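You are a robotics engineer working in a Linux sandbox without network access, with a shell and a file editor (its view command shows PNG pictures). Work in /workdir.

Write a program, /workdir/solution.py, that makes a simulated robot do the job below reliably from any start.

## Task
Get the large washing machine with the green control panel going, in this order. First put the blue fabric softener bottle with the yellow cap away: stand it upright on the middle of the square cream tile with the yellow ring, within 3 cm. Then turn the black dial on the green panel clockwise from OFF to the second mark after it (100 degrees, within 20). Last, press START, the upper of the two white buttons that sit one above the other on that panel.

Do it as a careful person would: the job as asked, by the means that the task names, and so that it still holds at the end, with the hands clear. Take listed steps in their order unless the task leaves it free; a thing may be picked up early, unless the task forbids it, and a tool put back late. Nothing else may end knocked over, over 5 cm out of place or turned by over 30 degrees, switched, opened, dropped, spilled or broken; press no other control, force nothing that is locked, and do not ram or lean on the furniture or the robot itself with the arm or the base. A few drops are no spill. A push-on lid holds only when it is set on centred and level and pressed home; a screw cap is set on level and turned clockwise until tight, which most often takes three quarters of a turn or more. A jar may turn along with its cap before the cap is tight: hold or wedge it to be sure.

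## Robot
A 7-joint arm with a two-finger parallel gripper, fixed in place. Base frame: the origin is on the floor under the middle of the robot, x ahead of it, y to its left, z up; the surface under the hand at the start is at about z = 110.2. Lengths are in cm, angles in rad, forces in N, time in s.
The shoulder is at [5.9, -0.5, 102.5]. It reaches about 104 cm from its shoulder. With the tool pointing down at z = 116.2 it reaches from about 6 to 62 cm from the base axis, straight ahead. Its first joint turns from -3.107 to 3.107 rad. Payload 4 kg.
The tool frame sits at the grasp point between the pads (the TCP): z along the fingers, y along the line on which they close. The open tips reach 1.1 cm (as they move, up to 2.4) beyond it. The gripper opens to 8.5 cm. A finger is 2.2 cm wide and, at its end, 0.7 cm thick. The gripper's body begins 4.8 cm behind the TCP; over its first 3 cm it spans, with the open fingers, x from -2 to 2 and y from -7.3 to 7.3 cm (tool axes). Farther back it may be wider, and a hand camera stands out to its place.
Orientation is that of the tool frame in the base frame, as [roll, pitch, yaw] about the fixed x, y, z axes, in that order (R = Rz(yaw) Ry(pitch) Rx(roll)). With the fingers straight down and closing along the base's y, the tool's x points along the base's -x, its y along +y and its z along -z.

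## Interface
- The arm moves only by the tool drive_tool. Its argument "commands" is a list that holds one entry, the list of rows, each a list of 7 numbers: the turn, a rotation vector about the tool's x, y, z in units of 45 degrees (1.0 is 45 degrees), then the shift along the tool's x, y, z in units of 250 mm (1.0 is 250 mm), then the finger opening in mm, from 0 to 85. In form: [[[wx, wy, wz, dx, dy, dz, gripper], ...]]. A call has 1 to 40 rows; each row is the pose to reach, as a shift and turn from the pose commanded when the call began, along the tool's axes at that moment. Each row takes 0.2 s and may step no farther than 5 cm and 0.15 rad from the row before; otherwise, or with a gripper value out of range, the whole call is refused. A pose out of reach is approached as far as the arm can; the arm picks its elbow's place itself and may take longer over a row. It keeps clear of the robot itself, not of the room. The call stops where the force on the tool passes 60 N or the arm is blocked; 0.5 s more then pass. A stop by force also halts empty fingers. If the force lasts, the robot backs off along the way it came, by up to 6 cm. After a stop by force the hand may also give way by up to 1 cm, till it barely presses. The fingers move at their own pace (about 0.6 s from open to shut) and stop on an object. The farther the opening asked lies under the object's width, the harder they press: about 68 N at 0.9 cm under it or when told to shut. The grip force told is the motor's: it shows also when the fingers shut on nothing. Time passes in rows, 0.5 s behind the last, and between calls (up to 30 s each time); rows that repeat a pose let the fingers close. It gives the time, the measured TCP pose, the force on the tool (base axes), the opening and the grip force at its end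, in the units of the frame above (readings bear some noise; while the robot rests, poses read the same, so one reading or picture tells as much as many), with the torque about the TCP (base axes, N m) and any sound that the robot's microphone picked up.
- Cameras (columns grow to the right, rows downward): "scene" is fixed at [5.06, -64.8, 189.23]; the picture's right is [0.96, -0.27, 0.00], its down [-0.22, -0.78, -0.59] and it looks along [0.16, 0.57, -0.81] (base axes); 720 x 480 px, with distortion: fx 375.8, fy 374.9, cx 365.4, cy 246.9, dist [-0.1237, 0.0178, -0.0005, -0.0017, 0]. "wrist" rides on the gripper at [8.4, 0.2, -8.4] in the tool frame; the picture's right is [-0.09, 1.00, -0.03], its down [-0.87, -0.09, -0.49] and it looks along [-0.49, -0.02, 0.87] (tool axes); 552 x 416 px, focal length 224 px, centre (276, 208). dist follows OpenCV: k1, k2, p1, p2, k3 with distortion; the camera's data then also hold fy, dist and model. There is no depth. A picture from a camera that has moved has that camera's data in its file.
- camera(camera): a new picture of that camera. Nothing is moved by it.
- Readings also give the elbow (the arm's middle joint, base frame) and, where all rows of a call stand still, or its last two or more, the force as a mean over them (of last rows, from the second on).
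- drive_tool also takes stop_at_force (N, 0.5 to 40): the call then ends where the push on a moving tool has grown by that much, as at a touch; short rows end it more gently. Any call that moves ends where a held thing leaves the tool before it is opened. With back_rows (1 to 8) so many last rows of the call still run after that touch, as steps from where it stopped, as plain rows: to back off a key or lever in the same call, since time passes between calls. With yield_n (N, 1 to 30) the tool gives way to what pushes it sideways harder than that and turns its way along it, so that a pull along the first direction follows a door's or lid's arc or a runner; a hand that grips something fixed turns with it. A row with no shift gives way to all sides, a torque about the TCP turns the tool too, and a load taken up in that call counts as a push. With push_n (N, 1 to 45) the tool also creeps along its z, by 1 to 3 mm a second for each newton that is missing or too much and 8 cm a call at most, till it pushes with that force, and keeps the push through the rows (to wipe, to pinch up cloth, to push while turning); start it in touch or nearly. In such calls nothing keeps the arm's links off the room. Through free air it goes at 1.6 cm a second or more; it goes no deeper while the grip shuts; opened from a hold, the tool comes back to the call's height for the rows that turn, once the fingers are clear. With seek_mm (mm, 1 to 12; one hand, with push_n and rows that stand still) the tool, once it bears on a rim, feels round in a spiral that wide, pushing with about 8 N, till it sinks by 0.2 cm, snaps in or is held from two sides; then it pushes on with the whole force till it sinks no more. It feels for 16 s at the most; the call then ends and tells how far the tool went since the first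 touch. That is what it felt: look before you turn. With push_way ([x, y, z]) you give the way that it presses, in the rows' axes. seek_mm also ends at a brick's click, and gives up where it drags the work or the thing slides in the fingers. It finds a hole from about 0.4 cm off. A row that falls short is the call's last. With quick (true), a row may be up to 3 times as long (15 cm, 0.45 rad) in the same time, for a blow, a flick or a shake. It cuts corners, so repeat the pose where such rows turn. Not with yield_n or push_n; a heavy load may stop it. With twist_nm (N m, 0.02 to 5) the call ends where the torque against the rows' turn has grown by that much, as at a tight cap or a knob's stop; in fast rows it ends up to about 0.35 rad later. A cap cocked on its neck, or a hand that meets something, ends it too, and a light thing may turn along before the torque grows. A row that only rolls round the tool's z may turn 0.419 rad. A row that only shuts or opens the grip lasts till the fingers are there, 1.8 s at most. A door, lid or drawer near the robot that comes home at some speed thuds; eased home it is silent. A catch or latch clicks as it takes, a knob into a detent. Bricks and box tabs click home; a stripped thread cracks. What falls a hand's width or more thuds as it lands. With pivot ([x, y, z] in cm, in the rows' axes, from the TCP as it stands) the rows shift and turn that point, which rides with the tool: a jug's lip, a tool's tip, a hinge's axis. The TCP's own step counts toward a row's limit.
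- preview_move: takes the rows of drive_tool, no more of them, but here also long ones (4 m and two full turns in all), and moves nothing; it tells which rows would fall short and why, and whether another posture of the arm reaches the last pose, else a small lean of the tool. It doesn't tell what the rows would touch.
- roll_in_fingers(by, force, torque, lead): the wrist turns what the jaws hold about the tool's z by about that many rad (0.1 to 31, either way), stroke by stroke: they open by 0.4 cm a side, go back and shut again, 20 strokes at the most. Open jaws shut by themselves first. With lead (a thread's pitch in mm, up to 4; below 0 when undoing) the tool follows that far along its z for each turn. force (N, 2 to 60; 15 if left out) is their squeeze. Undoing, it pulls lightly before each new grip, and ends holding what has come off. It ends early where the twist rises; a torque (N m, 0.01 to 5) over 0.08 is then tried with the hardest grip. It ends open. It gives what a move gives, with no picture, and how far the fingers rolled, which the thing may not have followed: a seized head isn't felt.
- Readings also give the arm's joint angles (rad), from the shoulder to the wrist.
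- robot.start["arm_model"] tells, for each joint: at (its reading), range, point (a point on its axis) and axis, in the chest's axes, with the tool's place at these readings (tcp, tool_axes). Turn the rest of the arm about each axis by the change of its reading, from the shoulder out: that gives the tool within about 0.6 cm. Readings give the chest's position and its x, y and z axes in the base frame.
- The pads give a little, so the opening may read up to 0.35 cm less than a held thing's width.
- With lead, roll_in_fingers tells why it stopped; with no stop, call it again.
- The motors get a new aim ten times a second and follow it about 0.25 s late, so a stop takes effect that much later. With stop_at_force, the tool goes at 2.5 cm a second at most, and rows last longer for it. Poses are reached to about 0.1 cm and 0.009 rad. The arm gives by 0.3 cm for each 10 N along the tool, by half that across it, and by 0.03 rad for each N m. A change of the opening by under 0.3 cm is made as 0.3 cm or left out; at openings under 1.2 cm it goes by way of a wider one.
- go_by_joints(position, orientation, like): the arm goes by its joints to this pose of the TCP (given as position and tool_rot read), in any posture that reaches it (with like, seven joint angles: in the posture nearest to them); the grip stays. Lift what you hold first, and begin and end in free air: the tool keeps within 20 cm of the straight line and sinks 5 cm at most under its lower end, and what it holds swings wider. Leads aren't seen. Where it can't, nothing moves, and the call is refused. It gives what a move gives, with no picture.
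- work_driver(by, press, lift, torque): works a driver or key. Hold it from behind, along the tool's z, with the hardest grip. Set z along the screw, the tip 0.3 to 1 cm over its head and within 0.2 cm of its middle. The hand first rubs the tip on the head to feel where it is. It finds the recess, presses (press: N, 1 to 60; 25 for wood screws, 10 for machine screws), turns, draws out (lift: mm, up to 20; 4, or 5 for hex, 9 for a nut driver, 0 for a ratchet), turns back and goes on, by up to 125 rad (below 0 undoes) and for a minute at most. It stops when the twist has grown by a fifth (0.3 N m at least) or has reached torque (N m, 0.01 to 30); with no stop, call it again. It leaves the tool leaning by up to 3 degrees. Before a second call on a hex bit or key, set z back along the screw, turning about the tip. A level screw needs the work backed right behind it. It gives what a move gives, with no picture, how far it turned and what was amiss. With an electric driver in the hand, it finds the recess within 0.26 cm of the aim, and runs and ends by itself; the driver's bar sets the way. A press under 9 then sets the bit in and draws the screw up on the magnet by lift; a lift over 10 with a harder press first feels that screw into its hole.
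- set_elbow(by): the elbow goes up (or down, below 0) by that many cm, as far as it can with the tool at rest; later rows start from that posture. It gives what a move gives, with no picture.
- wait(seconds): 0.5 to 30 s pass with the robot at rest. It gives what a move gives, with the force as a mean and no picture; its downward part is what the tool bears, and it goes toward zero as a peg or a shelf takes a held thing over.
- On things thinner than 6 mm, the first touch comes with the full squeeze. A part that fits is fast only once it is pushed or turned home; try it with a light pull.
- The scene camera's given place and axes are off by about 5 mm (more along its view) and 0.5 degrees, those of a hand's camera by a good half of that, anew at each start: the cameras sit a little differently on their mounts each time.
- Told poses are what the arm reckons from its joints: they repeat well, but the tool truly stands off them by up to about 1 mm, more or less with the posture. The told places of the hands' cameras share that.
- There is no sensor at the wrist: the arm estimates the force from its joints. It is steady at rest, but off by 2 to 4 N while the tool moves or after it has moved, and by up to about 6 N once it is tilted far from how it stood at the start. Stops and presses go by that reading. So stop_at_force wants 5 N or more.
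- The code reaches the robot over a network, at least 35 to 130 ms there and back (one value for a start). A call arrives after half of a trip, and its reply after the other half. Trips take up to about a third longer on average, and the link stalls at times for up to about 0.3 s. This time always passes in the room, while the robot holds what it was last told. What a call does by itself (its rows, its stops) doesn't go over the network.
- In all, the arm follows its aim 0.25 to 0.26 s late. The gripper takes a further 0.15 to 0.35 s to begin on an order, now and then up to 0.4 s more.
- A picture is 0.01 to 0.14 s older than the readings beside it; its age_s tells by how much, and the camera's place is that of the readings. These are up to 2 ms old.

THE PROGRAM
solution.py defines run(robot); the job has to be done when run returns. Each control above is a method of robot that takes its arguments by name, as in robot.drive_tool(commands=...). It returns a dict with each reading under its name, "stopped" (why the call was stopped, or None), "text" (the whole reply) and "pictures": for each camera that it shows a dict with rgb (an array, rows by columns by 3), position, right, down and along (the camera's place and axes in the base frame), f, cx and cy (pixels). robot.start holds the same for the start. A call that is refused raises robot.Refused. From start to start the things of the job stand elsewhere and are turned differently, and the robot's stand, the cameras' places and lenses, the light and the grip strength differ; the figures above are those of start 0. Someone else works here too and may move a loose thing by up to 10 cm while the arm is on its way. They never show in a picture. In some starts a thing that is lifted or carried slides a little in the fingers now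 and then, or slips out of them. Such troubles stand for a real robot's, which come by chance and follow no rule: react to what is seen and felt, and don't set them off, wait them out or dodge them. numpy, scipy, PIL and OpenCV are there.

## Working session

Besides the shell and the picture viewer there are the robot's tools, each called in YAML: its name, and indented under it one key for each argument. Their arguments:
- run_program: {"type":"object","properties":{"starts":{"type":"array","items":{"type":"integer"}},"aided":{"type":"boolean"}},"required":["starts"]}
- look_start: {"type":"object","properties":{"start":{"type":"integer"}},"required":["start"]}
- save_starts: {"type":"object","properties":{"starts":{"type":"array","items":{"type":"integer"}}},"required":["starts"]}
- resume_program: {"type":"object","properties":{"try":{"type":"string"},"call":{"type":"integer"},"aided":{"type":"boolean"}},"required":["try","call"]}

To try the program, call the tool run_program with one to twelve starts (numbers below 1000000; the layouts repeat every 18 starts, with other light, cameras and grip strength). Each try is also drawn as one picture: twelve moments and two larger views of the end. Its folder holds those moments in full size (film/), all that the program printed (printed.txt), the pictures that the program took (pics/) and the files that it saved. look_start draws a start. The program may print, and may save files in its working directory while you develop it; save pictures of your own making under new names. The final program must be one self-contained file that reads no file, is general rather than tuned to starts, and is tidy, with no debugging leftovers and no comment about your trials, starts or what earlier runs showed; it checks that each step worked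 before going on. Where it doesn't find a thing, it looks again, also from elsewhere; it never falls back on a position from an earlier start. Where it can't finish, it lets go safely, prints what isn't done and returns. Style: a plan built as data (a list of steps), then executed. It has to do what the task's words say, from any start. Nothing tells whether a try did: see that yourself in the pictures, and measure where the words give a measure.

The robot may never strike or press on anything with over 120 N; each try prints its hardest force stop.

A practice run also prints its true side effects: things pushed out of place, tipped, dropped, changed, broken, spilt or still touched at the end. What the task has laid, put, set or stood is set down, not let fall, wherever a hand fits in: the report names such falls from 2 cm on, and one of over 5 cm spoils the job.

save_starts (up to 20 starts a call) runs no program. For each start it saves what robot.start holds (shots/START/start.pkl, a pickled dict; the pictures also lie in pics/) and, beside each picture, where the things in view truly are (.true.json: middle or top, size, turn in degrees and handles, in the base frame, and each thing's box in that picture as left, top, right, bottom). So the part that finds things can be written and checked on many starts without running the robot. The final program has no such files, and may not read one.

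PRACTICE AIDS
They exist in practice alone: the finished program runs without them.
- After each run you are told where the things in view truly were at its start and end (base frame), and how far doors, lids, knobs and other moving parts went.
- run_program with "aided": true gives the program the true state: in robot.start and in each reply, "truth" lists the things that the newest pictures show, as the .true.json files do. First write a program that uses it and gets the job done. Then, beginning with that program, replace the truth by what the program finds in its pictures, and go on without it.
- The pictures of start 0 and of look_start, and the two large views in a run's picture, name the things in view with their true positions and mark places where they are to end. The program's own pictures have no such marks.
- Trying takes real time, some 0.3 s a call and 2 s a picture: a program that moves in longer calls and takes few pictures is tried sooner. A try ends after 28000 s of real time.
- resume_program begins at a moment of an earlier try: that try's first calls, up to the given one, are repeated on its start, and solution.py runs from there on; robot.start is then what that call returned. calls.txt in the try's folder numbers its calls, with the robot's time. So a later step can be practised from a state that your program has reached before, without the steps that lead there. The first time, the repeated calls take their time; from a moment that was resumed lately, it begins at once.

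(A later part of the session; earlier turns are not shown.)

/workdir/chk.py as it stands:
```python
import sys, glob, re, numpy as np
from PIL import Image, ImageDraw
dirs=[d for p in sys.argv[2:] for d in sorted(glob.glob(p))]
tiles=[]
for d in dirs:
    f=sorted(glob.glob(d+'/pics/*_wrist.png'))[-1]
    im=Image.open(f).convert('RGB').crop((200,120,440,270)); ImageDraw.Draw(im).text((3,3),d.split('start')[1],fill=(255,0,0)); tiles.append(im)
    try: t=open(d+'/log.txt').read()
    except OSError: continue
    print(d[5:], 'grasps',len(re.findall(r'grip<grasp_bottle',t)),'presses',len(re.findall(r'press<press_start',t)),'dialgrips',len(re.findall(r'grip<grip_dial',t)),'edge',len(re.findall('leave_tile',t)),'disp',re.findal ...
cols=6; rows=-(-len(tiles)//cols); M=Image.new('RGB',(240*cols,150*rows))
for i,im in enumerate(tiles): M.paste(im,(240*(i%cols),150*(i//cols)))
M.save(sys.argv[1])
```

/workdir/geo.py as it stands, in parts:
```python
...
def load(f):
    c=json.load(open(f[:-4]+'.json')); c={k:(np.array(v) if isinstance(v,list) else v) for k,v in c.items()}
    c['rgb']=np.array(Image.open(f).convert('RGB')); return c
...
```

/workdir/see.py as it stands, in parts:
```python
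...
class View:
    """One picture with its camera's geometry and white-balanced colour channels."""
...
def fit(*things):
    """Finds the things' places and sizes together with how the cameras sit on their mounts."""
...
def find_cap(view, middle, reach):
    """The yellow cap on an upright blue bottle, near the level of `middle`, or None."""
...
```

run_program:
  starts: [1020,1021,1022,1023,1024,1025,5041,5043,5049,5056,77777,424242]
  aided: false

```text
start 1020: the program ran to its end; ended at 109 s after 88 calls; force stops 0; side effects: none; picture: runs/031_start1020/film.png
truly, at the start (base frame, cm): fabric softener middle [59.2, 52.6, 122.7], turned -30.0 degrees; glazed wall tile middle [71.8, 27.8, 110.0], turned -144.0 degrees; large washer cycle dial middle [54.9, 78.0, 118.6], turned to 0.0 degrees (shut 0.0, open 250.0); large washer start button middle [77.8, 54.2, 119.2], slid to -0.0 (shut 0.0, open 0.3)
truly, at the end (base frame, cm): fabric softener middle [71.4, 28.1, 123.6], turned -53.0 degrees; glazed wall tile middle [71.8, 27.8, 110.0], turned -144.0 degrees; large washer cycle dial middle [54.9, 78.0, 118.6], turned to 101.0 degrees (shut 0.0, open 250.0); large washer start button middle [77.8, 54.2, 119.2], slid to -0.0 (shut 0.0, open 0.3); large washer extra rinse button middle [76.2, 52.8, 113.6], slid to -0.0 (shut 0.0, open 0.3); lid middle [71.4, 28.1, 135.3], turned -52.0 degrees; large washer temperature button middle [63.0, 67.8, 114.0], slid to -0.0 (shut 0.0, open 0.3); large washer lid middle [48.8, 37.6, 109.1], turned to -0.0 degrees (shut 0.0, open 100.0); enamel dish middle [39.5, 58.4, 111.4], turned -113.0 degrees; hanging rag middle [78.8, 56.0, 155.4], its own corners [[82.1, 58.6, 140.8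], [74.0, 54.7, 140.2], [74.1, 52.9, 141.2], [82.1, 57.9, 140.2]], 8% lying open
truly, parts that move: large washer cycle dial turns from 0 (shut) to 250 (open) degrees: 0 at the start, 0 to 101.1 on the way, 101 at the end; large washer start button slides from 0 (shut) to 3 (open) mm: -0 at the start, -0 to 3 on the way, -0 at the end; large washer lid turns from 0 (shut) to 100 (open) degrees: -0 at the start, -0 to -0 on the way, -0 at the end; clothespin jaw turns from 0 (shut) to 14 (open) degrees: -0 at the start, -0 to -0 on the way, -0 at the end; clothespin jaw turns from 0 (shut) to 14 (open) degrees: -0 at the start, -0 to -0 on the way, -0 at the end; large washer temperature button slides from 0 (shut) to 3 (open) mm: -0 at the start, -0 to -0 on the way, -0 at the end; large washer extra rinse button slides from 0 (shut) to 3 (open) mm: -0 at the start, -0 to -0 on the way, -0 at the end; black cabinet right door turns from 0 (shut) to 80 (open) degrees: 0 at the start, 0 to 0 on the way, 0 at the end
Done: the bottle is on the tile, the dial is set and the machine is running.

start 1021: the program ran to its end; ended at 101 s after 82 calls; force stops 0; side effects: none; picture: runs/031_start1021/film.png
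truly, at the start (base frame, cm): fabric softener middle [47.6, 33.4, 124.1], turned -23.0 degrees; glazed wall tile middle [52.9, 15.7, 111.4], turned -132.0 degrees; large washer cycle dial middle [46.0, 81.9, 120.0], turned to 0.0 degrees (shut 0.0, open 250.0); large washer start button middle [71.8, 61.3, 120.6], slid to -0.0 (shut 0.0, open 0.3)
truly, at the end (base frame, cm): fabric softener middle [52.6, 15.9, 125.0], turned -44.0 degrees; glazed wall tile middle [52.9, 15.7, 111.4], turned -132.0 degrees; large washer cycle dial middle [46.0, 81.9, 120.0], turned to 99.2 degrees (shut 0.0, open 250.0); large washer start button middle [71.8, 61.3, 120.6], slid to -0.0 (shut 0.0, open 0.3); large washer extra rinse button middle [70.5, 59.8, 115.0], slid to -0.0 (shut 0.0, open 0.3); large washer lid middle [45.3, 41.1, 110.5], turned to -0.0 degrees (shut 0.0, open 100.0); large washer temperature button middle [55.4, 72.9, 115.5], slid to -0.0 (shut 0.0, open 0.3); hanging rag middle [72.6, 63.2, 156.9], its own corners [[75.5, 66.2, 142.2], [68.0, 61.3, 141.6], [68.3, 59.6, 142.6], [75.7, 65.5, 141.6]], 8% lying open; lid middle [52.6, 15.9, 136.7], turned -44.0 degrees; clothespin jaw middle [66.7, 58.3, 170.4], turned to -0.0 degrees (shut 0.0, open 14.0)
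truly, parts that move: large washer cycle dial turns from 0 (shut) to 250 (open) degrees: 0 at the start, 0 to 99.2 on the way, 99.2 at the end; large washer start button slides from 0 (shut) to 3 (open) mm: -0 at the start, -0 to 3 on the way, -0 at the end; large washer lid turns from 0 (shut) to 100 (open) degrees: -0 at the start, -0 to -0 on the way, -0 at the end; large washer extra rinse button slides from 0 (shut) to 3 (open) mm: -0 at the start, -0 to -0 on the way, -0 at the end; large washer temperature button slides from 0 (shut) to 3 (open) mm: -0 at the start, -0 to -0 on the way, -0 at the end; clothespin jaw turns from 0 (shut) to 14 (open) degrees: -0 at the start, -0 to -0 on the way, -0 at the end; clothespin jaw turns from 0 (shut) to 14 (open) degrees: -0 at the start, -0 to -0 on the way, -0 at the end; black cabinet right door turns from 0 (shut) to 80 (open) degrees: 14.5 at the start, 14.5 to 14.5 on the way, 14.5 at the end
Done: the bottle is on the tile, the dial is set and the machine is running.

start 1022: the program ran to its end; ended at 105 s after 83 calls; force stops 0; side effects: none; picture: runs/031_start1022/film.png
truly, at the start (base frame, cm): fabric softener middle [76.9, -4.4, 123.0], turned -90.0 degrees; glazed wall tile middle [71.9, -26.9, 110.3], turned -159.0 degrees; large washer cycle dial middle [93.9, 23.1, 118.8], turned to 0.0 degrees (shut 0.0, open 250.0); large washer start button middle [96.2, -9.8, 119.5], slid to -0.0 (shut 0.0, open 0.3); large washer lid middle [63.4, -3.9, 109.3], turned to -0.0 degrees (shut 0.0, open 100.0); enamel dish middle [69.0, 14.9, 111.6], turned 132.0 degrees
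truly, at the end (base frame, cm): fabric softener middle [72.2, -26.7, 123.9], turned -109.0 degrees; glazed wall tile middle [71.8, -26.8, 110.3], turned -159.0 degrees; large washer cycle dial middle [93.9, 23.1, 118.8], turned to 99.8 degrees (shut 0.0, open 250.0); large washer start button middle [96.2, -9.8, 119.5], slid to -0.0 (shut 0.0, open 0.3); large washer extra rinse button middle [94.1, -9.9, 113.8], slid to -0.0 (shut 0.0, open 0.3); lid middle [72.2, -26.7, 135.6], turned -108.0 degrees; large washer lid middle [63.4, -3.9, 109.3], turned to -0.0 degrees (shut 0.0, open 100.0); large washer temperature button middle [93.6, 10.1, 114.3], slid to -0.0 (shut 0.0, open 0.3); hanging rag middle [98.1, -9.1, 155.7], its own corners [[102.3, -9.3, 141.1], [93.6, -7.0, 140.4], [92.5, -8.5, 141.5], [101.9, -9.9, 140.5]], 8% lying open
truly, parts that move: large washer cycle dial turns from 0 (shut) to 250 (open) degrees: 0 at the start, 0 to 99.9 on the way, 99.8 at the end; large washer start button slides from 0 (shut) to 3 (open) mm: -0 at the start, -0 to 2.9 on the way, -0 at the end; large washer lid turns from 0 (shut) to 100 (open) degrees: -0 at the start, -0 to -0 on the way, -0 at the end; large washer extra rinse button slides from 0 (shut) to 3 (open) mm: -0 at the start, -0 to -0 on the way, -0 at the end; large washer temperature button slides from 0 (shut) to 3 (open) mm: -0 at the start, -0 to -0 on the way, -0 at the end; black cabinet right door turns from 0 (shut) to 80 (open) degrees: 0 at the start, 0 to 0 on the way, 0 at the end
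Done: the bottle is on the tile, the dial is set and the machine is running.

start 1023: the program ran to its end; ended at 104 s after 85 calls; force stops 0; side effects: none; picture: runs/031_start1023/film.png
truly, at the start (base frame, cm): fabric softener middle [79.3, -24.3, 122.6], turned -79.0 degrees; glazed wall tile middle [57.3, -33.2, 109.9], turned 157.0 degrees; large washer cycle dial middle [94.5, 13.6, 118.5], turned to 0.0 degrees (shut 0.0, open 250.0); large washer lid middle [61.3, -10.1, 109.0], turned to -0.0 degrees (shut 0.0, open 100.0); enamel dish middle [66.2, 4.1, 111.3], turned -143.0 degrees
truly, at the end (base frame, cm): fabric softener middle [57.4, -32.9, 123.5], turned -94.0 degrees; glazed wall tile middle [57.3, -33.2, 109.9], turned 157.0 degrees; large washer cycle dial middle [94.5, 13.6, 118.5], turned to 99.4 degrees (shut 0.0, open 250.0); large washer start button middle [93.4, -19.4, 119.1], slid to -0.0 (shut 0.0, open 0.3); large washer extra rinse button middle [91.3, -19.3, 113.5], slid to -0.0 (shut 0.0, open 0.3); large washer lid middle [61.3, -10.1, 109.0], turned to -0.0 degrees (shut 0.0, open 100.0); large washer temperature button middle [92.9, 0.7, 113.9], slid to -0.0 (shut 0.0, open 0.3); enamel dish middle [66.2, 4.1, 111.3], turned -143.0 degrees; lid middle [57.4, -32.9, 135.2], turned -94.0 degrees; hanging rag middle [95.3, -18.9, 155.3], its own corners [[99.5, -19.5, 140.7], [91.1, -16.3, 140.1], [89.9, -17.7, 141.1], [99.0, -20.0, 140.1]], 8% lying open
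truly, parts that move: large washer cycle dial turns from 0 (shut) to 250 (open) degrees: 0 at the start, 0 to 99.4 on the way, 99.4 at the end; large washer lid turns from 0 (shut) to 100 (open) degrees: -0 at the start, -0 to -0 on the way, -0 at the end; clothespin jaw turns from 0 (shut) to 14 (open) degrees: -0 at the start, -0 to -0 on the way, -0 at the end; clothespin jaw turns from 0 (shut) to 14 (open) degrees: -0 at the start, -0 to -0 on the way, -0 at the end; large washer start button slides from 0 (shut) to 3 (open) mm: -0 at the start, -0 to 3 on the way, -0 at the end; large washer temperature button slides from 0 (shut) to 3 (open) mm: -0 at the start, -0 to -0 on the way, -0 at the end; large washer extra rinse button slides from 0 (shut) to 3 (open) mm: -0 at the start, -0 to -0 on the way, -0 at the end; black cabinet right door turns from 0 (shut) to 80 (open) degrees: 0 at the start, 0 to 0 on the way, 0 at the end
Done: the bottle is on the tile, the dial is set and the machine is running.

start 1024: the program ran to its end; ended at 133 s after 93 calls; force stops 0; side effects: none; picture: runs/031_start1024/film.png
truly, at the start (base frame, cm): fabric softener middle [85.0, -5.9, 123.4], turned -81.0 degrees; glazed wall tile middle [48.4, -28.1, 110.7], turned 179.0 degrees; large washer cycle dial middle [95.5, 17.4, 119.3], turned to 0.0 degrees (shut 0.0, open 250.0); large washer start button middle [94.4, -15.6, 119.9], slid to -0.0 (shut 0.0, open 0.3); enamel dish middle [47.8, 15.5, 112.1], turned 135.0 degrees; large washer lid middle [62.4, -6.3, 109.8], turned to -0.0 degrees (shut 0.0, open 100.0)
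truly, at the end (base frame, cm): fabric softener middle [48.5, -28.0, 124.3], turned -111.0 degrees; glazed wall tile middle [48.4, -28.1, 110.7], turned 179.0 degrees; large washer cycle dial middle [95.5, 17.4, 119.3], turned to 101.0 degrees (shut 0.0, open 250.0); large washer start button middle [94.4, -15.6, 119.9], slid to -0.0 (shut 0.0, open 0.3); large washer extra rinse button middle [92.4, -15.4, 114.3], slid to -0.0 (shut 0.0, open 0.3); large washer lid middle [62.4, -6.3, 109.8], turned to -0.0 degrees (shut 0.0, open 100.0); large washer temperature button middle [93.9, 4.5, 114.8], slid to -0.0 (shut 0.0, open 0.3); hanging rag middle [96.4, -15.0, 156.1], its own corners [[100.6, -15.6, 141.5], [92.1, -12.5, 140.9], [91.0, -13.8, 141.9], [100.1, -16.2, 140.9]], 8% lying open; lid middle [48.5, -28.0, 136.0], turned -111.0 degrees
truly, parts that move: large washer cycle dial turns from 0 (shut) to 250 (open) degrees: 0 at the start, 0 to 101 on the way, 101 at the end; large washer start button slides from 0 (shut) to 3 (open) mm: -0 at the start, -0 to 3 on the way, -0 at the end; large washer lid turns from 0 (shut) to 100 (open) degrees: -0 at the start, -0 to -0 on the way, -0 at the end; large washer extra rinse button slides from 0 (shut) to 3 (open) mm: -0 at the start, -0 to -0 on the way, -0 at the end; large washer temperature button slides from 0 (shut) to 3 (open) mm: -0 at the start, -0 to -0 on the way, -0 at the end; black cabinet right door turns from 0 (shut) to 80 (open) degrees: 0 at the start, 0 to 0 on the way, 0 at the end
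Done: the bottle is on the tile, the dial is set and the machine is running.

start 1025: the program ran to its end; ended at 114 s after 86 calls; force stops 0; side effects: none; picture: runs/031_start1025/film.png
truly, at the start (base frame, cm): fabric softener middle [47.9, -42.1, 123.6], turned -121.0 degrees; glazed wall tile middle [18.9, -52.1, 110.9], turned 135.0 degrees; large washer cycle dial middle [86.2, -45.6, 119.4], turned to 0.0 degrees (shut 0.0, open 250.0); large washer start button middle [65.1, -71.1, 120.1], slid to -0.0 (shut 0.0, open 0.3); enamel dish middle [52.2, -17.9, 112.2], turned 169.0 degrees; black cabinet right door middle [83.8, -2.4, 111.1], turned to 0.0 degrees (shut 0.0, open 80.0)
truly, at the end (base frame, cm): fabric softener middle [18.9, -52.1, 124.5], turned -152.0 degrees; glazed wall tile middle [18.9, -52.1, 110.9], turned 135.0 degrees; large washer cycle dial middle [86.2, -45.6, 119.4], turned to 100.7 degrees (shut 0.0, open 250.0); large washer start button middle [65.1, -71.1, 120.1], slid to -0.0 (shut 0.0, open 0.3); large washer extra rinse button middle [63.6, -69.7, 114.4], slid to -0.0 (shut 0.0, open 0.3); large washer lid middle [45.4, -44.2, 110.0], turned to -0.0 degrees (shut 0.0, open 100.0); large washer temperature button middle [77.0, -54.9, 114.9], slid to -0.0 (shut 0.0, open 0.3); hanging rag middle [67.0, -71.9, 156.3], its own corners [[69.9, -74.9, 141.7], [65.2, -67.3, 141.1], [63.4, -67.6, 142.1], [69.2, -75.0, 141.1]], 8% lying open; lid middle [18.9, -52.1, 136.2], turned -152.0 degrees
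truly, parts that move: large washer cycle dial turns from 0 (shut) to 250 (open) degrees: 0 at the start, 0 to 101.1 on the way, 100.7 at the end; large washer start button slides from 0 (shut) to 3 (open) mm: -0 at the start, -0 to 3 on the way, -0 at the end; black cabinet right door turns from 0 (shut) to 80 (open) degrees: 0 at the start, 0 to 0 on the way, 0 at the end; large washer lid turns from 0 (shut) to 100 (open) degrees: -0 at the start, -0 to -0 on the way, -0 at the end; large washer temperature button slides from 0 (shut) to 3 (open) mm: -0 at the start, -0 to -0 on the way, -0 at the end; large washer extra rinse button slides from 0 (shut) to 3 (open) mm: -0 at the start, -0 to -0 on the way, -0 at the end
Done: the bottle is on the tile, the dial is set and the machine is running.

start 5041: the program ran to its end; ended at 104 s after 85 calls; force stops 0; side effects: none; picture: runs/031_start5041/film.png
truly, at the start (base frame, cm): fabric softener middle [76.7, 5.7, 124.5], turned -92.0 degrees; glazed wall tile middle [70.6, -18.5, 111.8], turned -162.0 degrees; large washer cycle dial middle [92.5, 25.8, 120.3], turned to 0.0 degrees (shut 0.0, open 250.0); large washer start button middle [96.7, -7.0, 121.0], slid to -0.0 (shut 0.0, open 0.3); large washer lid middle [63.6, -2.9, 110.8], turned to -0.0 degrees (shut 0.0, open 100.0); enamel dish middle [63.5, 17.8, 113.1], turned 132.0 degrees; lid middle [76.7, 5.7, 136.2], turned -92.0 degrees
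truly, at the end (base frame, cm): fabric softener middle [71.0, -18.6, 125.4], turned -113.0 degrees; glazed wall tile middle [70.6, -18.5, 111.8], turned -162.0 degrees; large washer cycle dial middle [92.5, 25.8, 120.3], turned to 99.9 degrees (shut 0.0, open 250.0); large washer start button middle [96.7, -7.0, 121.0], slid to -0.0 (shut 0.0, open 0.3); large washer extra rinse button middle [94.6, -7.2, 115.3], slid to -0.0 (shut 0.0, open 0.3); large washer temperature button middle [93.0, 12.8, 115.8], slid to -0.0 (shut 0.0, open 0.3); lid middle [71.0, -18.6, 137.1], turned -113.0 degrees; large washer lid middle [63.6, -2.9, 110.8], turned to -0.0 degrees (shut 0.0, open 100.0); enamel dish middle [63.5, 17.8, 113.1], turned 132.0 degrees; hanging rag middle [98.5, -6.2, 157.2], its own corners [[102.8, -6.1, 142.6], [93.9, -4.3, 141.9], [93.0, -5.8, 143.0], [102.4, -6.7, 142.0]], 8% lying open
truly, parts that move: large washer cycle dial turns from 0 (shut) to 250 (open) degrees: 0 at the start, 0 to 99.9 on the way, 99.9 at the end; large washer start button slides from 0 (shut) to 3 (open) mm: -0 at the start, -0 to 3 on the way, -0 at the end; large washer lid turns from 0 (shut) to 100 (open) degrees: -0 at the start, -0 to -0 on the way, -0 at the end; large washer extra rinse button slides from 0 (shut) to 3 (open) mm: -0 at the start, -0 to -0 on the way, -0 at the end; large washer temperature button slides from 0 (shut) to 3 (open) mm: -0 at the start, -0 to -0 on the way, -0 at the end; black cabinet right door turns from 0 (shut) to 80 (open) degrees: 11.3 at the start, 11.3 to 11.3 on the way, 11.3 at the end
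Done: the bottle is on the tile, the dial is set and the machine is running.

start 5043: the program ran to its end; ended at 115 s after 90 calls; force stops 0; side effects: none; picture: runs/031_start5043/film.png
truly, at the start (base frame, cm): fabric softener middle [59.1, -57.8, 122.9], turned -152.0 degrees; glazed wall tile middle [20.2, -60.3, 110.2], turned 143.0 degrees; large washer cycle dial middle [80.0, -51.9, 118.8], turned to 0.0 degrees (shut 0.0, open 250.0); large washer start button middle [57.1, -75.6, 119.4], slid to -0.0 (shut 0.0, open 0.3); black cabinet right door middle [81.0, -8.6, 110.4], turned to 0.0 degrees (shut 0.0, open 80.0); enamel dish middle [54.0, -37.1, 111.6], turned 166.0 degrees
truly, at the end (base frame, cm): fabric softener middle [20.4, -60.4, 123.8], turned 179.0 degrees; glazed wall tile middle [20.2, -60.2, 110.2], turned 143.0 degrees; large washer cycle dial middle [80.0, -51.9, 118.8], turned to 99.4 degrees (shut 0.0, open 250.0); large washer start button middle [57.1, -75.6, 119.4], slid to -0.0 (shut 0.0, open 0.3); large washer extra rinse button middle [55.7, -74.2, 113.7], slid to -0.0 (shut 0.0, open 0.3); large washer lid middle [39.5, -47.3, 109.3], turned to -0.0 degrees (shut 0.0, open 100.0); large washer temperature button middle [70.2, -60.4, 114.2], slid to -0.0 (shut 0.0, open 0.3); lid middle [20.4, -60.4, 135.5], turned 179.0 degrees; enamel dish middle [54.0, -37.1, 111.6], turned 166.0 degrees; hanging rag middle [58.9, -76.6, 155.6], its own corners [[61.6, -79.8, 141.0], [57.4, -71.8, 140.4], [55.7, -72.0, 141.4], [60.9, -79.9, 140.4]], 8% lying open
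truly, parts that move: large washer cycle dial turns from 0 (shut) to 250 (open) degrees: 0 at the start, 0 to 99.5 on the way, 99.4 at the end; large washer start button slides from 0 (shut) to 3 (open) mm: -0 at the start, -0 to 3 on the way, -0 at the end; black cabinet right door turns from 0 (shut) to 80 (open) degrees: 0 at the start, 0 to 0 on the way, 0 at the end; large washer lid turns from 0 (shut) to 100 (open) degrees: -0 at the start, -0 to -0 on the way, -0 at the end; large washer extra rinse button slides from 0 (shut) to 3 (open) mm: -0 at the start, -0 to -0 on the way, -0 at the end; large washer temperature button slides from 0 (shut) to 3 (open) mm: -0 at the start, -0 to -0 on the way, -0 at the end
Done: the bottle is on the tile, the dial is set and the machine is running.

start 5049: the program ran to its end; ended at 116 s after 89 calls; force stops 0; side effects: none; picture: runs/031_start5049/film.png
truly, at the start (base frame, cm): fabric softener middle [42.9, -62.1, 124.3], turned -158.0 degrees; glazed wall tile middle [7.3, -53.8, 111.6], turned 148.0 degrees; large washer cycle dial middle [75.7, -55.1, 120.2], turned to 0.0 degrees (shut 0.0, open 250.0); large washer start button middle [52.0, -78.1, 120.8], slid to -0.0 (shut 0.0, open 0.3); enamel dish middle [42.3, -25.3, 113.0], turned 138.0 degrees; black cabinet right door middle [77.9, -11.8, 111.8], turned to 0.0 degrees (shut 0.0, open 80.0)
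truly, at the end (base frame, cm): fabric softener middle [7.8, -53.7, 125.2], turned 170.0 degrees; glazed wall tile middle [7.3, -53.8, 111.6], turned 148.0 degrees; large washer cycle dial middle [75.7, -55.1, 120.2], turned to 99.2 degrees (shut 0.0, open 250.0); large washer start button middle [52.0, -78.1, 120.8], slid to -0.0 (shut 0.0, open 0.3); large washer extra rinse button middle [50.6, -76.6, 115.2], slid to -0.0 (shut 0.0, open 0.3); large washer lid middle [35.3, -49.2, 110.7], turned to -0.0 degrees (shut 0.0, open 100.0); large washer temperature button middle [65.6, -63.3, 115.6], slid to -0.0 (shut 0.0, open 0.3); hanging rag middle [53.8, -79.1, 157.0], its own corners [[56.4, -82.4, 142.4], [52.5, -74.3, 141.8], [50.7, -74.4, 142.8], [55.7, -82.5, 141.8]], 8% lying open; lid middle [7.8, -53.7, 136.9], turned 171.0 degrees; enamel dish middle [42.3, -25.3, 113.0], turned 138.0 degrees
truly, parts that move: large washer cycle dial turns from 0 (shut) to 250 (open) degrees: 0 at the start, 0 to 99.4 on the way, 99.2 at the end; large washer start button slides from 0 (shut) to 3 (open) mm: -0 at the start, -0 to 3 on the way, -0 at the end; black cabinet right door turns from 0 (shut) to 80 (open) degrees: 0 at the start, 0 to 0 on the way, 0 at the end; clothespin jaw turns from 0 (shut) to 14 (open) degrees: -0 at the start, -0 to -0 on the way, -0 at the end; clothespin jaw turns from 0 (shut) to 14 (open) degrees: -0 at the start, -0 to -0 on the way, -0 at the end; large washer lid turns from 0 (shut) to 100 (open) degrees: -0 at the start, -0 to -0 on the way, -0 at the end; large washer extra rinse button slides from 0 (shut) to 3 (open) mm: -0 at the start, -0 to -0 on the way, -0 at the end; large washer temperature button slides from 0 (shut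) to 3 (open) mm: -0 at the start, -0 to -0 on the way, -0 at the end
Done: the bottle is on the tile, the dial is set and the machine is running.

start 5056: the program ran to its end; ended at 113 s after 92 calls; force stops 0; side effects: none; picture: runs/031_start5056/film.png
truly, at the start (base frame, cm): fabric softener middle [85.0, -5.9, 123.4], turned -81.0 degrees; glazed wall tile middle [48.4, -28.1, 110.7], turned 179.0 degrees; large washer cycle dial middle [95.5, 17.4, 119.3], turned to 0.0 degrees (shut 0.0, open 250.0); large washer start button middle [94.4, -15.6, 119.9], slid to -0.0 (shut 0.0, open 0.3); enamel dish middle [47.8, 15.5, 112.1], turned 135.0 degrees; large washer lid middle [62.4, -6.3, 109.8], turned to -0.0 degrees (shut 0.0, open 100.0)
truly, at the end (base frame, cm): fabric softener middle [48.9, -27.8, 124.3], turned -110.0 degrees; glazed wall tile middle [48.4, -28.1, 110.7], turned 179.0 degrees; large washer cycle dial middle [95.5, 17.4, 119.3], turned to 99.2 degrees (shut 0.0, open 250.0); large washer start button middle [94.4, -15.6, 119.9], slid to -0.0 (shut 0.0, open 0.3); large washer extra rinse button middle [92.4, -15.4, 114.3], slid to -0.0 (shut 0.0, open 0.3); large washer lid middle [62.4, -6.3, 109.8], turned to -0.0 degrees (shut 0.0, open 100.0); large washer temperature button middle [93.9, 4.5, 114.8], slid to -0.0 (shut 0.0, open 0.3); lid middle [48.9, -27.8, 136.0], turned -110.0 degrees; hanging rag middle [96.4, -15.0, 156.1], its own corners [[100.6, -15.6, 141.5], [92.1, -12.5, 140.9], [91.0, -13.8, 141.9], [100.1, -16.2, 140.9]], 8% lying open; enamel dish middle [47.8, 15.5, 112.1], turned 135.0 degrees
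truly, parts that move: large washer cycle dial turns from 0 (shut) to 250 (open) degrees: 0 at the start, 0 to 99.2 on the way, 99.2 at the end; large washer start button slides from 0 (shut) to 3 (open) mm: -0 at the start, -0 to 3 on the way, -0 at the end; large washer lid turns from 0 (shut) to 100 (open) degrees: -0 at the start, -0 to -0 on the way, -0 at the end; large washer extra rinse button slides from 0 (shut) to 3 (open) mm: -0 at the start, -0 to -0 on the way, -0 at the end; large washer temperature button slides from 0 (shut) to 3 (open) mm: -0 at the start, -0 to -0 on the way, -0 at the end; black cabinet right door turns from 0 (shut) to 80 (open) degrees: 0 at the start, 0 to 0 on the way, 0 at the end
Done: the bottle is on the tile, the dial is set and the machine is running.

start 77777: the program ran to its end; ended at 113 s after 86 calls; force stops 0; side effects: none; picture: runs/031_start77777/film.png
truly, at the start (base frame, cm): fabric softener middle [47.9, -42.1, 123.6], turned -121.0 degrees; glazed wall tile middle [18.9, -52.1, 110.9], turned 135.0 degrees; large washer cycle dial middle [86.2, -45.6, 119.4], turned to 0.0 degrees (shut 0.0, open 250.0); large washer start button middle [65.1, -71.1, 120.1], slid to -0.0 (shut 0.0, open 0.3); enamel dish middle [52.2, -17.9, 112.2], turned 169.0 degrees; black cabinet right door middle [83.8, -2.4, 111.1], turned to 0.0 degrees (shut 0.0, open 80.0)
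truly, at the end (base frame, cm): fabric softener middle [19.1, -51.7, 124.5], turned -152.0 degrees; glazed wall tile middle [18.9, -52.1, 110.9], turned 135.0 degrees; large washer cycle dial middle [86.2, -45.6, 119.4], turned to 100.3 degrees (shut 0.0, open 250.0); large washer start button middle [65.1, -71.1, 120.1], slid to -0.0 (shut 0.0, open 0.3); large washer extra rinse button middle [63.6, -69.7, 114.4], slid to -0.0 (shut 0.0, open 0.3); large washer lid middle [45.4, -44.2, 110.0], turned to -0.0 degrees (shut 0.0, open 100.0); large washer temperature button middle [77.0, -54.9, 114.9], slid to -0.0 (shut 0.0, open 0.3); hanging rag middle [67.0, -71.9, 156.3], its own corners [[69.9, -74.9, 141.7], [65.2, -67.3, 141.1], [63.4, -67.6, 142.1], [69.2, -75.0, 141.1]], 8% lying open; lid middle [19.1, -51.7, 136.2], turned -152.0 degrees
truly, parts that move: large washer cycle dial turns from 0 (shut) to 250 (open) degrees: 0 at the start, 0 to 100.5 on the way, 100.3 at the end; large washer start button slides from 0 (shut) to 3 (open) mm: -0 at the start, -0 to 3 on the way, -0 at the end; black cabinet right door turns from 0 (shut) to 80 (open) degrees: 0 at the start, 0 to 0 on the way, 0 at the end; large washer lid turns from 0 (shut) to 100 (open) degrees: -0 at the start, -0 to -0 on the way, -0 at the end; large washer temperature button slides from 0 (shut) to 3 (open) mm: -0 at the start, -0 to -0 on the way, -0 at the end; large washer extra rinse button slides from 0 (shut) to 3 (open) mm: -0 at the start, -0 to -0 on the way, -0 at the end
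Done: the bottle is on the tile, the dial is set and the machine is running.

start 424242: the program ran to its end; ended at 102 s after 85 calls; force stops 0; side effects: none; picture: runs/031_start424242/film.png
truly, at the start (base frame, cm): fabric softener middle [70.7, -16.8, 123.4], turned -110.0 degrees; glazed wall tile middle [46.8, -33.9, 110.7], turned 155.0 degrees; large washer cycle dial middle [96.3, 10.4, 119.2], turned to 0.0 degrees (shut 0.0, open 250.0); large washer start button middle [94.2, -22.5, 119.9], slid to -0.0 (shut 0.0, open 0.3); enamel dish middle [46.9, 4.0, 112.0], turned 167.0 degrees; large washer lid middle [62.5, -12.4, 109.8], turned to -0.0 degrees (shut 0.0, open 100.0); lid middle [70.7, -16.8, 135.1], turned -110.0 degrees
truly, at the end (base frame, cm): fabric softener middle [46.8, -33.6, 124.3], turned -136.0 degrees; glazed wall tile middle [46.8, -33.9, 110.7], turned 155.0 degrees; large washer cycle dial middle [96.3, 10.4, 119.2], turned to 98.9 degrees (shut 0.0, open 250.0); large washer start button middle [94.2, -22.5, 119.9], slid to -0.0 (shut 0.0, open 0.3); large washer extra rinse button middle [92.2, -22.3, 114.2], slid to -0.0 (shut 0.0, open 0.3); large washer lid middle [62.5, -12.4, 109.8], turned to -0.0 degrees (shut 0.0, open 100.0); large washer temperature button middle [94.3, -2.5, 114.7], slid to -0.0 (shut 0.0, open 0.3); hanging rag middle [96.2, -22.1, 156.1], its own corners [[100.4, -22.8, 141.5], [92.1, -19.4, 140.8], [90.8, -20.7, 141.9], [99.9, -23.3, 140.9]], 8% lying open; lid middle [46.8, -33.6, 136.0], turned -136.0 degrees; enamel dish middle [46.9, 4.0, 112.0], turned 167.0 degrees; clothespin jaw middle [88.8, -20.0, 169.5], turned to -0.0 degrees (shut 0.0, open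 14.0)
truly, parts that move: large washer cycle dial turns from 0 (shut) to 250 (open) degrees: 0 at the start, 0 to 98.9 on the way, 98.9 at the end; large washer start button slides from 0 (shut) to 3 (open) mm: -0 at the start, -0 to 3 on the way, -0 at the end; large washer lid turns from 0 (shut) to 100 (open) degrees: -0 at the start, -0 to -0 on the way, -0 at the end; clothespin jaw turns from 0 (shut) to 14 (open) degrees: -0 at the start, -0 to -0 on the way, -0 at the end; clothespin jaw turns from 0 (shut) to 14 (open) degrees: -0 at the start, -0 to -0 on the way, -0 at the end; large washer extra rinse button slides from 0 (shut) to 3 (open) mm: -0 at the start, -0 to -0 on the way, -0 at the end; large washer temperature button slides from 0 (shut) to 3 (open) mm: -0 at the start, -0 to -0 on the way, -0 at the end; black cabinet right door turns from 0 (shut) to 80 (open) degrees: 0 at the start, 0 to 0 on the way, 0 at the end
Done: the bottle is on the tile, the dial is set and the machine is running.
```

View /workdir/runs/030_start1013/film.png

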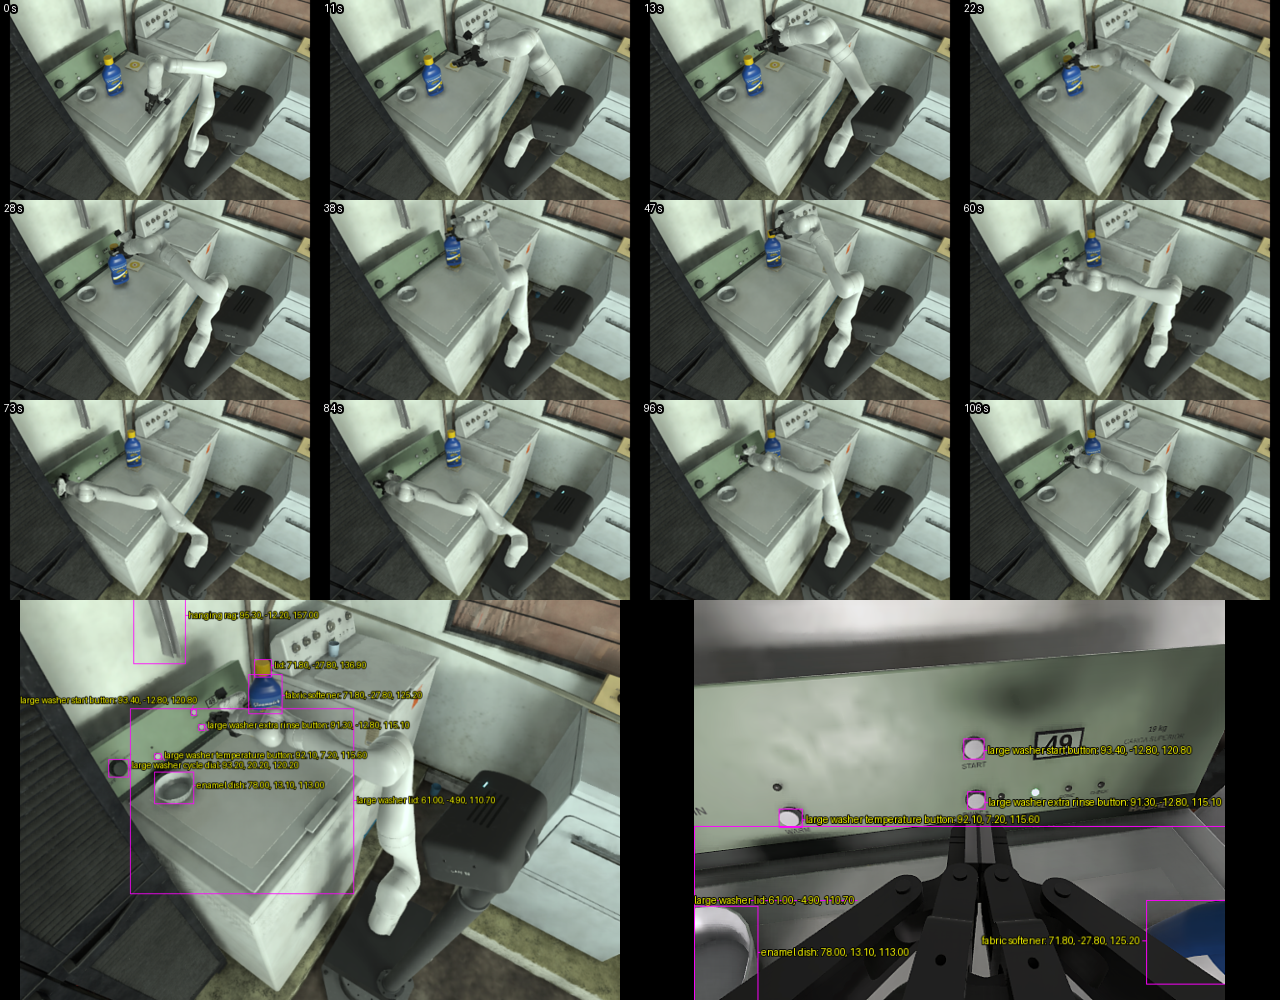

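```bash
cd /workdir && python chk.py m31.png 'runs/030*' 'runs/031*'; python - <<'EOF'
import glob, re, numpy as np, geo
from see import *
for d in sorted(glob.glob('runs/03[01]_*')):
    seq=''.join(l.split()[-1][0] for l in open(d+'/calls.txt'))
    print(d[9:], 'let-go count', len(re.findall('cdddcc',seq)), end=' | ')
print()
d='runs/030_start1010'
for f in sorted(glob.glob(d+'/pics/*_wrist.png')):
    n=int(f.split('/')[-1][:3])
    if 12<n<48:
        v=View('wrist',geo.load(f)); c=find_cap(v,np.array([68,33,135.5]),12)
        if c: c.spread=(3,3,3); fit(c)
        print(n,'camera z',round(v.origin[2],1),'cap',c and c.centre.round(1))
EOF
md5sum solution.py runs/030_start1008/solution.py runs/031_start424242/solution.py
```

```text
start1008 let-go count 1 | start1009 let-go count 1 | start1010 let-go count 2 | start1011 let-go count 1 | start1012 let-go count 1 | start1013 let-go count 1 | start1014 let-go count 1 | start1015 let-go count 1 | start1016 let-go count 1 | start1017 let-go count 1 | start1018 let-go count 1 | start1019 let-go count 1 | start1020 let-go count 1 | start1021 let-go count 1 | start1022 let-go count 1 | start1023 let-go count 1 | start1024 let-go count 1 | start1025 let-go count 1 | start424242 let-go count 1 | start5041 let-go count 1 | start5043 let-go count 1 | start5049 let-go count 1 | start5056 let-go count 1 | start77777 let-go count 1 | 
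13 camera z 157.5 cap [ 65.6  38.5 134.5]
16 camera z 151.2 cap [ 65.4  38.3 134.8]
19 camera z 143.9 cap [ 65.9  38.4 134.3]
21 camera z 144.0 cap [ 65.8  38.6 134.3]
23 camera z 147.0 cap [ 65.   38.2 134.8]
26 camera z 147.0 cap [ 65.   38.2 134.8]
31 camera z 154.3 cap [ 65.   38.2 134.8]
34 camera z 151.7 cap [ 65.   38.2 134.8]
36 camera z 144.2 cap [ 65.4  38.3 134.3]
39 camera z 144.2 cap [ 65.5  38.5 134.2]
41 camera z 146.8 cap [ 65.6  38.4 136.7]
45 camera z 146.7 cap [ 73.3  26.5 136.6]
b36cadb9a6d29732ef89d11432023300  solution.py
b36cadb9a6d29732ef89d11432023300  runs/030_start1008/solution.py
b36cadb9a6d29732ef89d11432023300  runs/031_start424242/solution.py
```

View /workdir/m31.png

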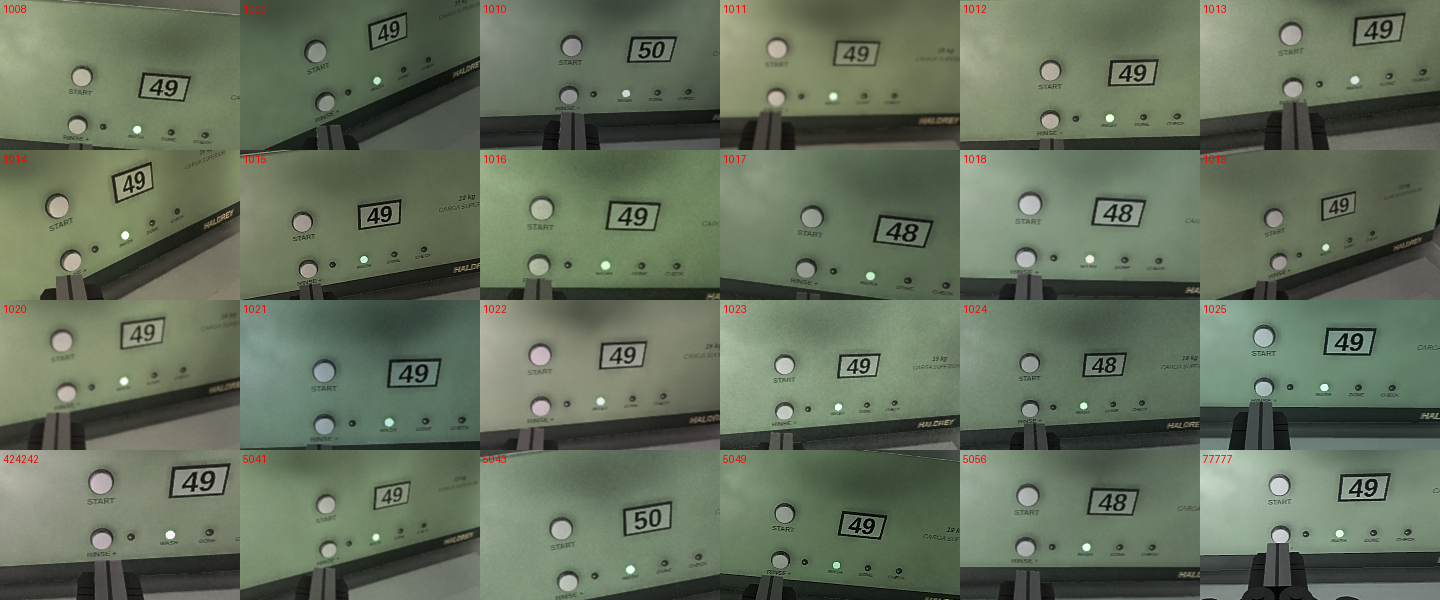

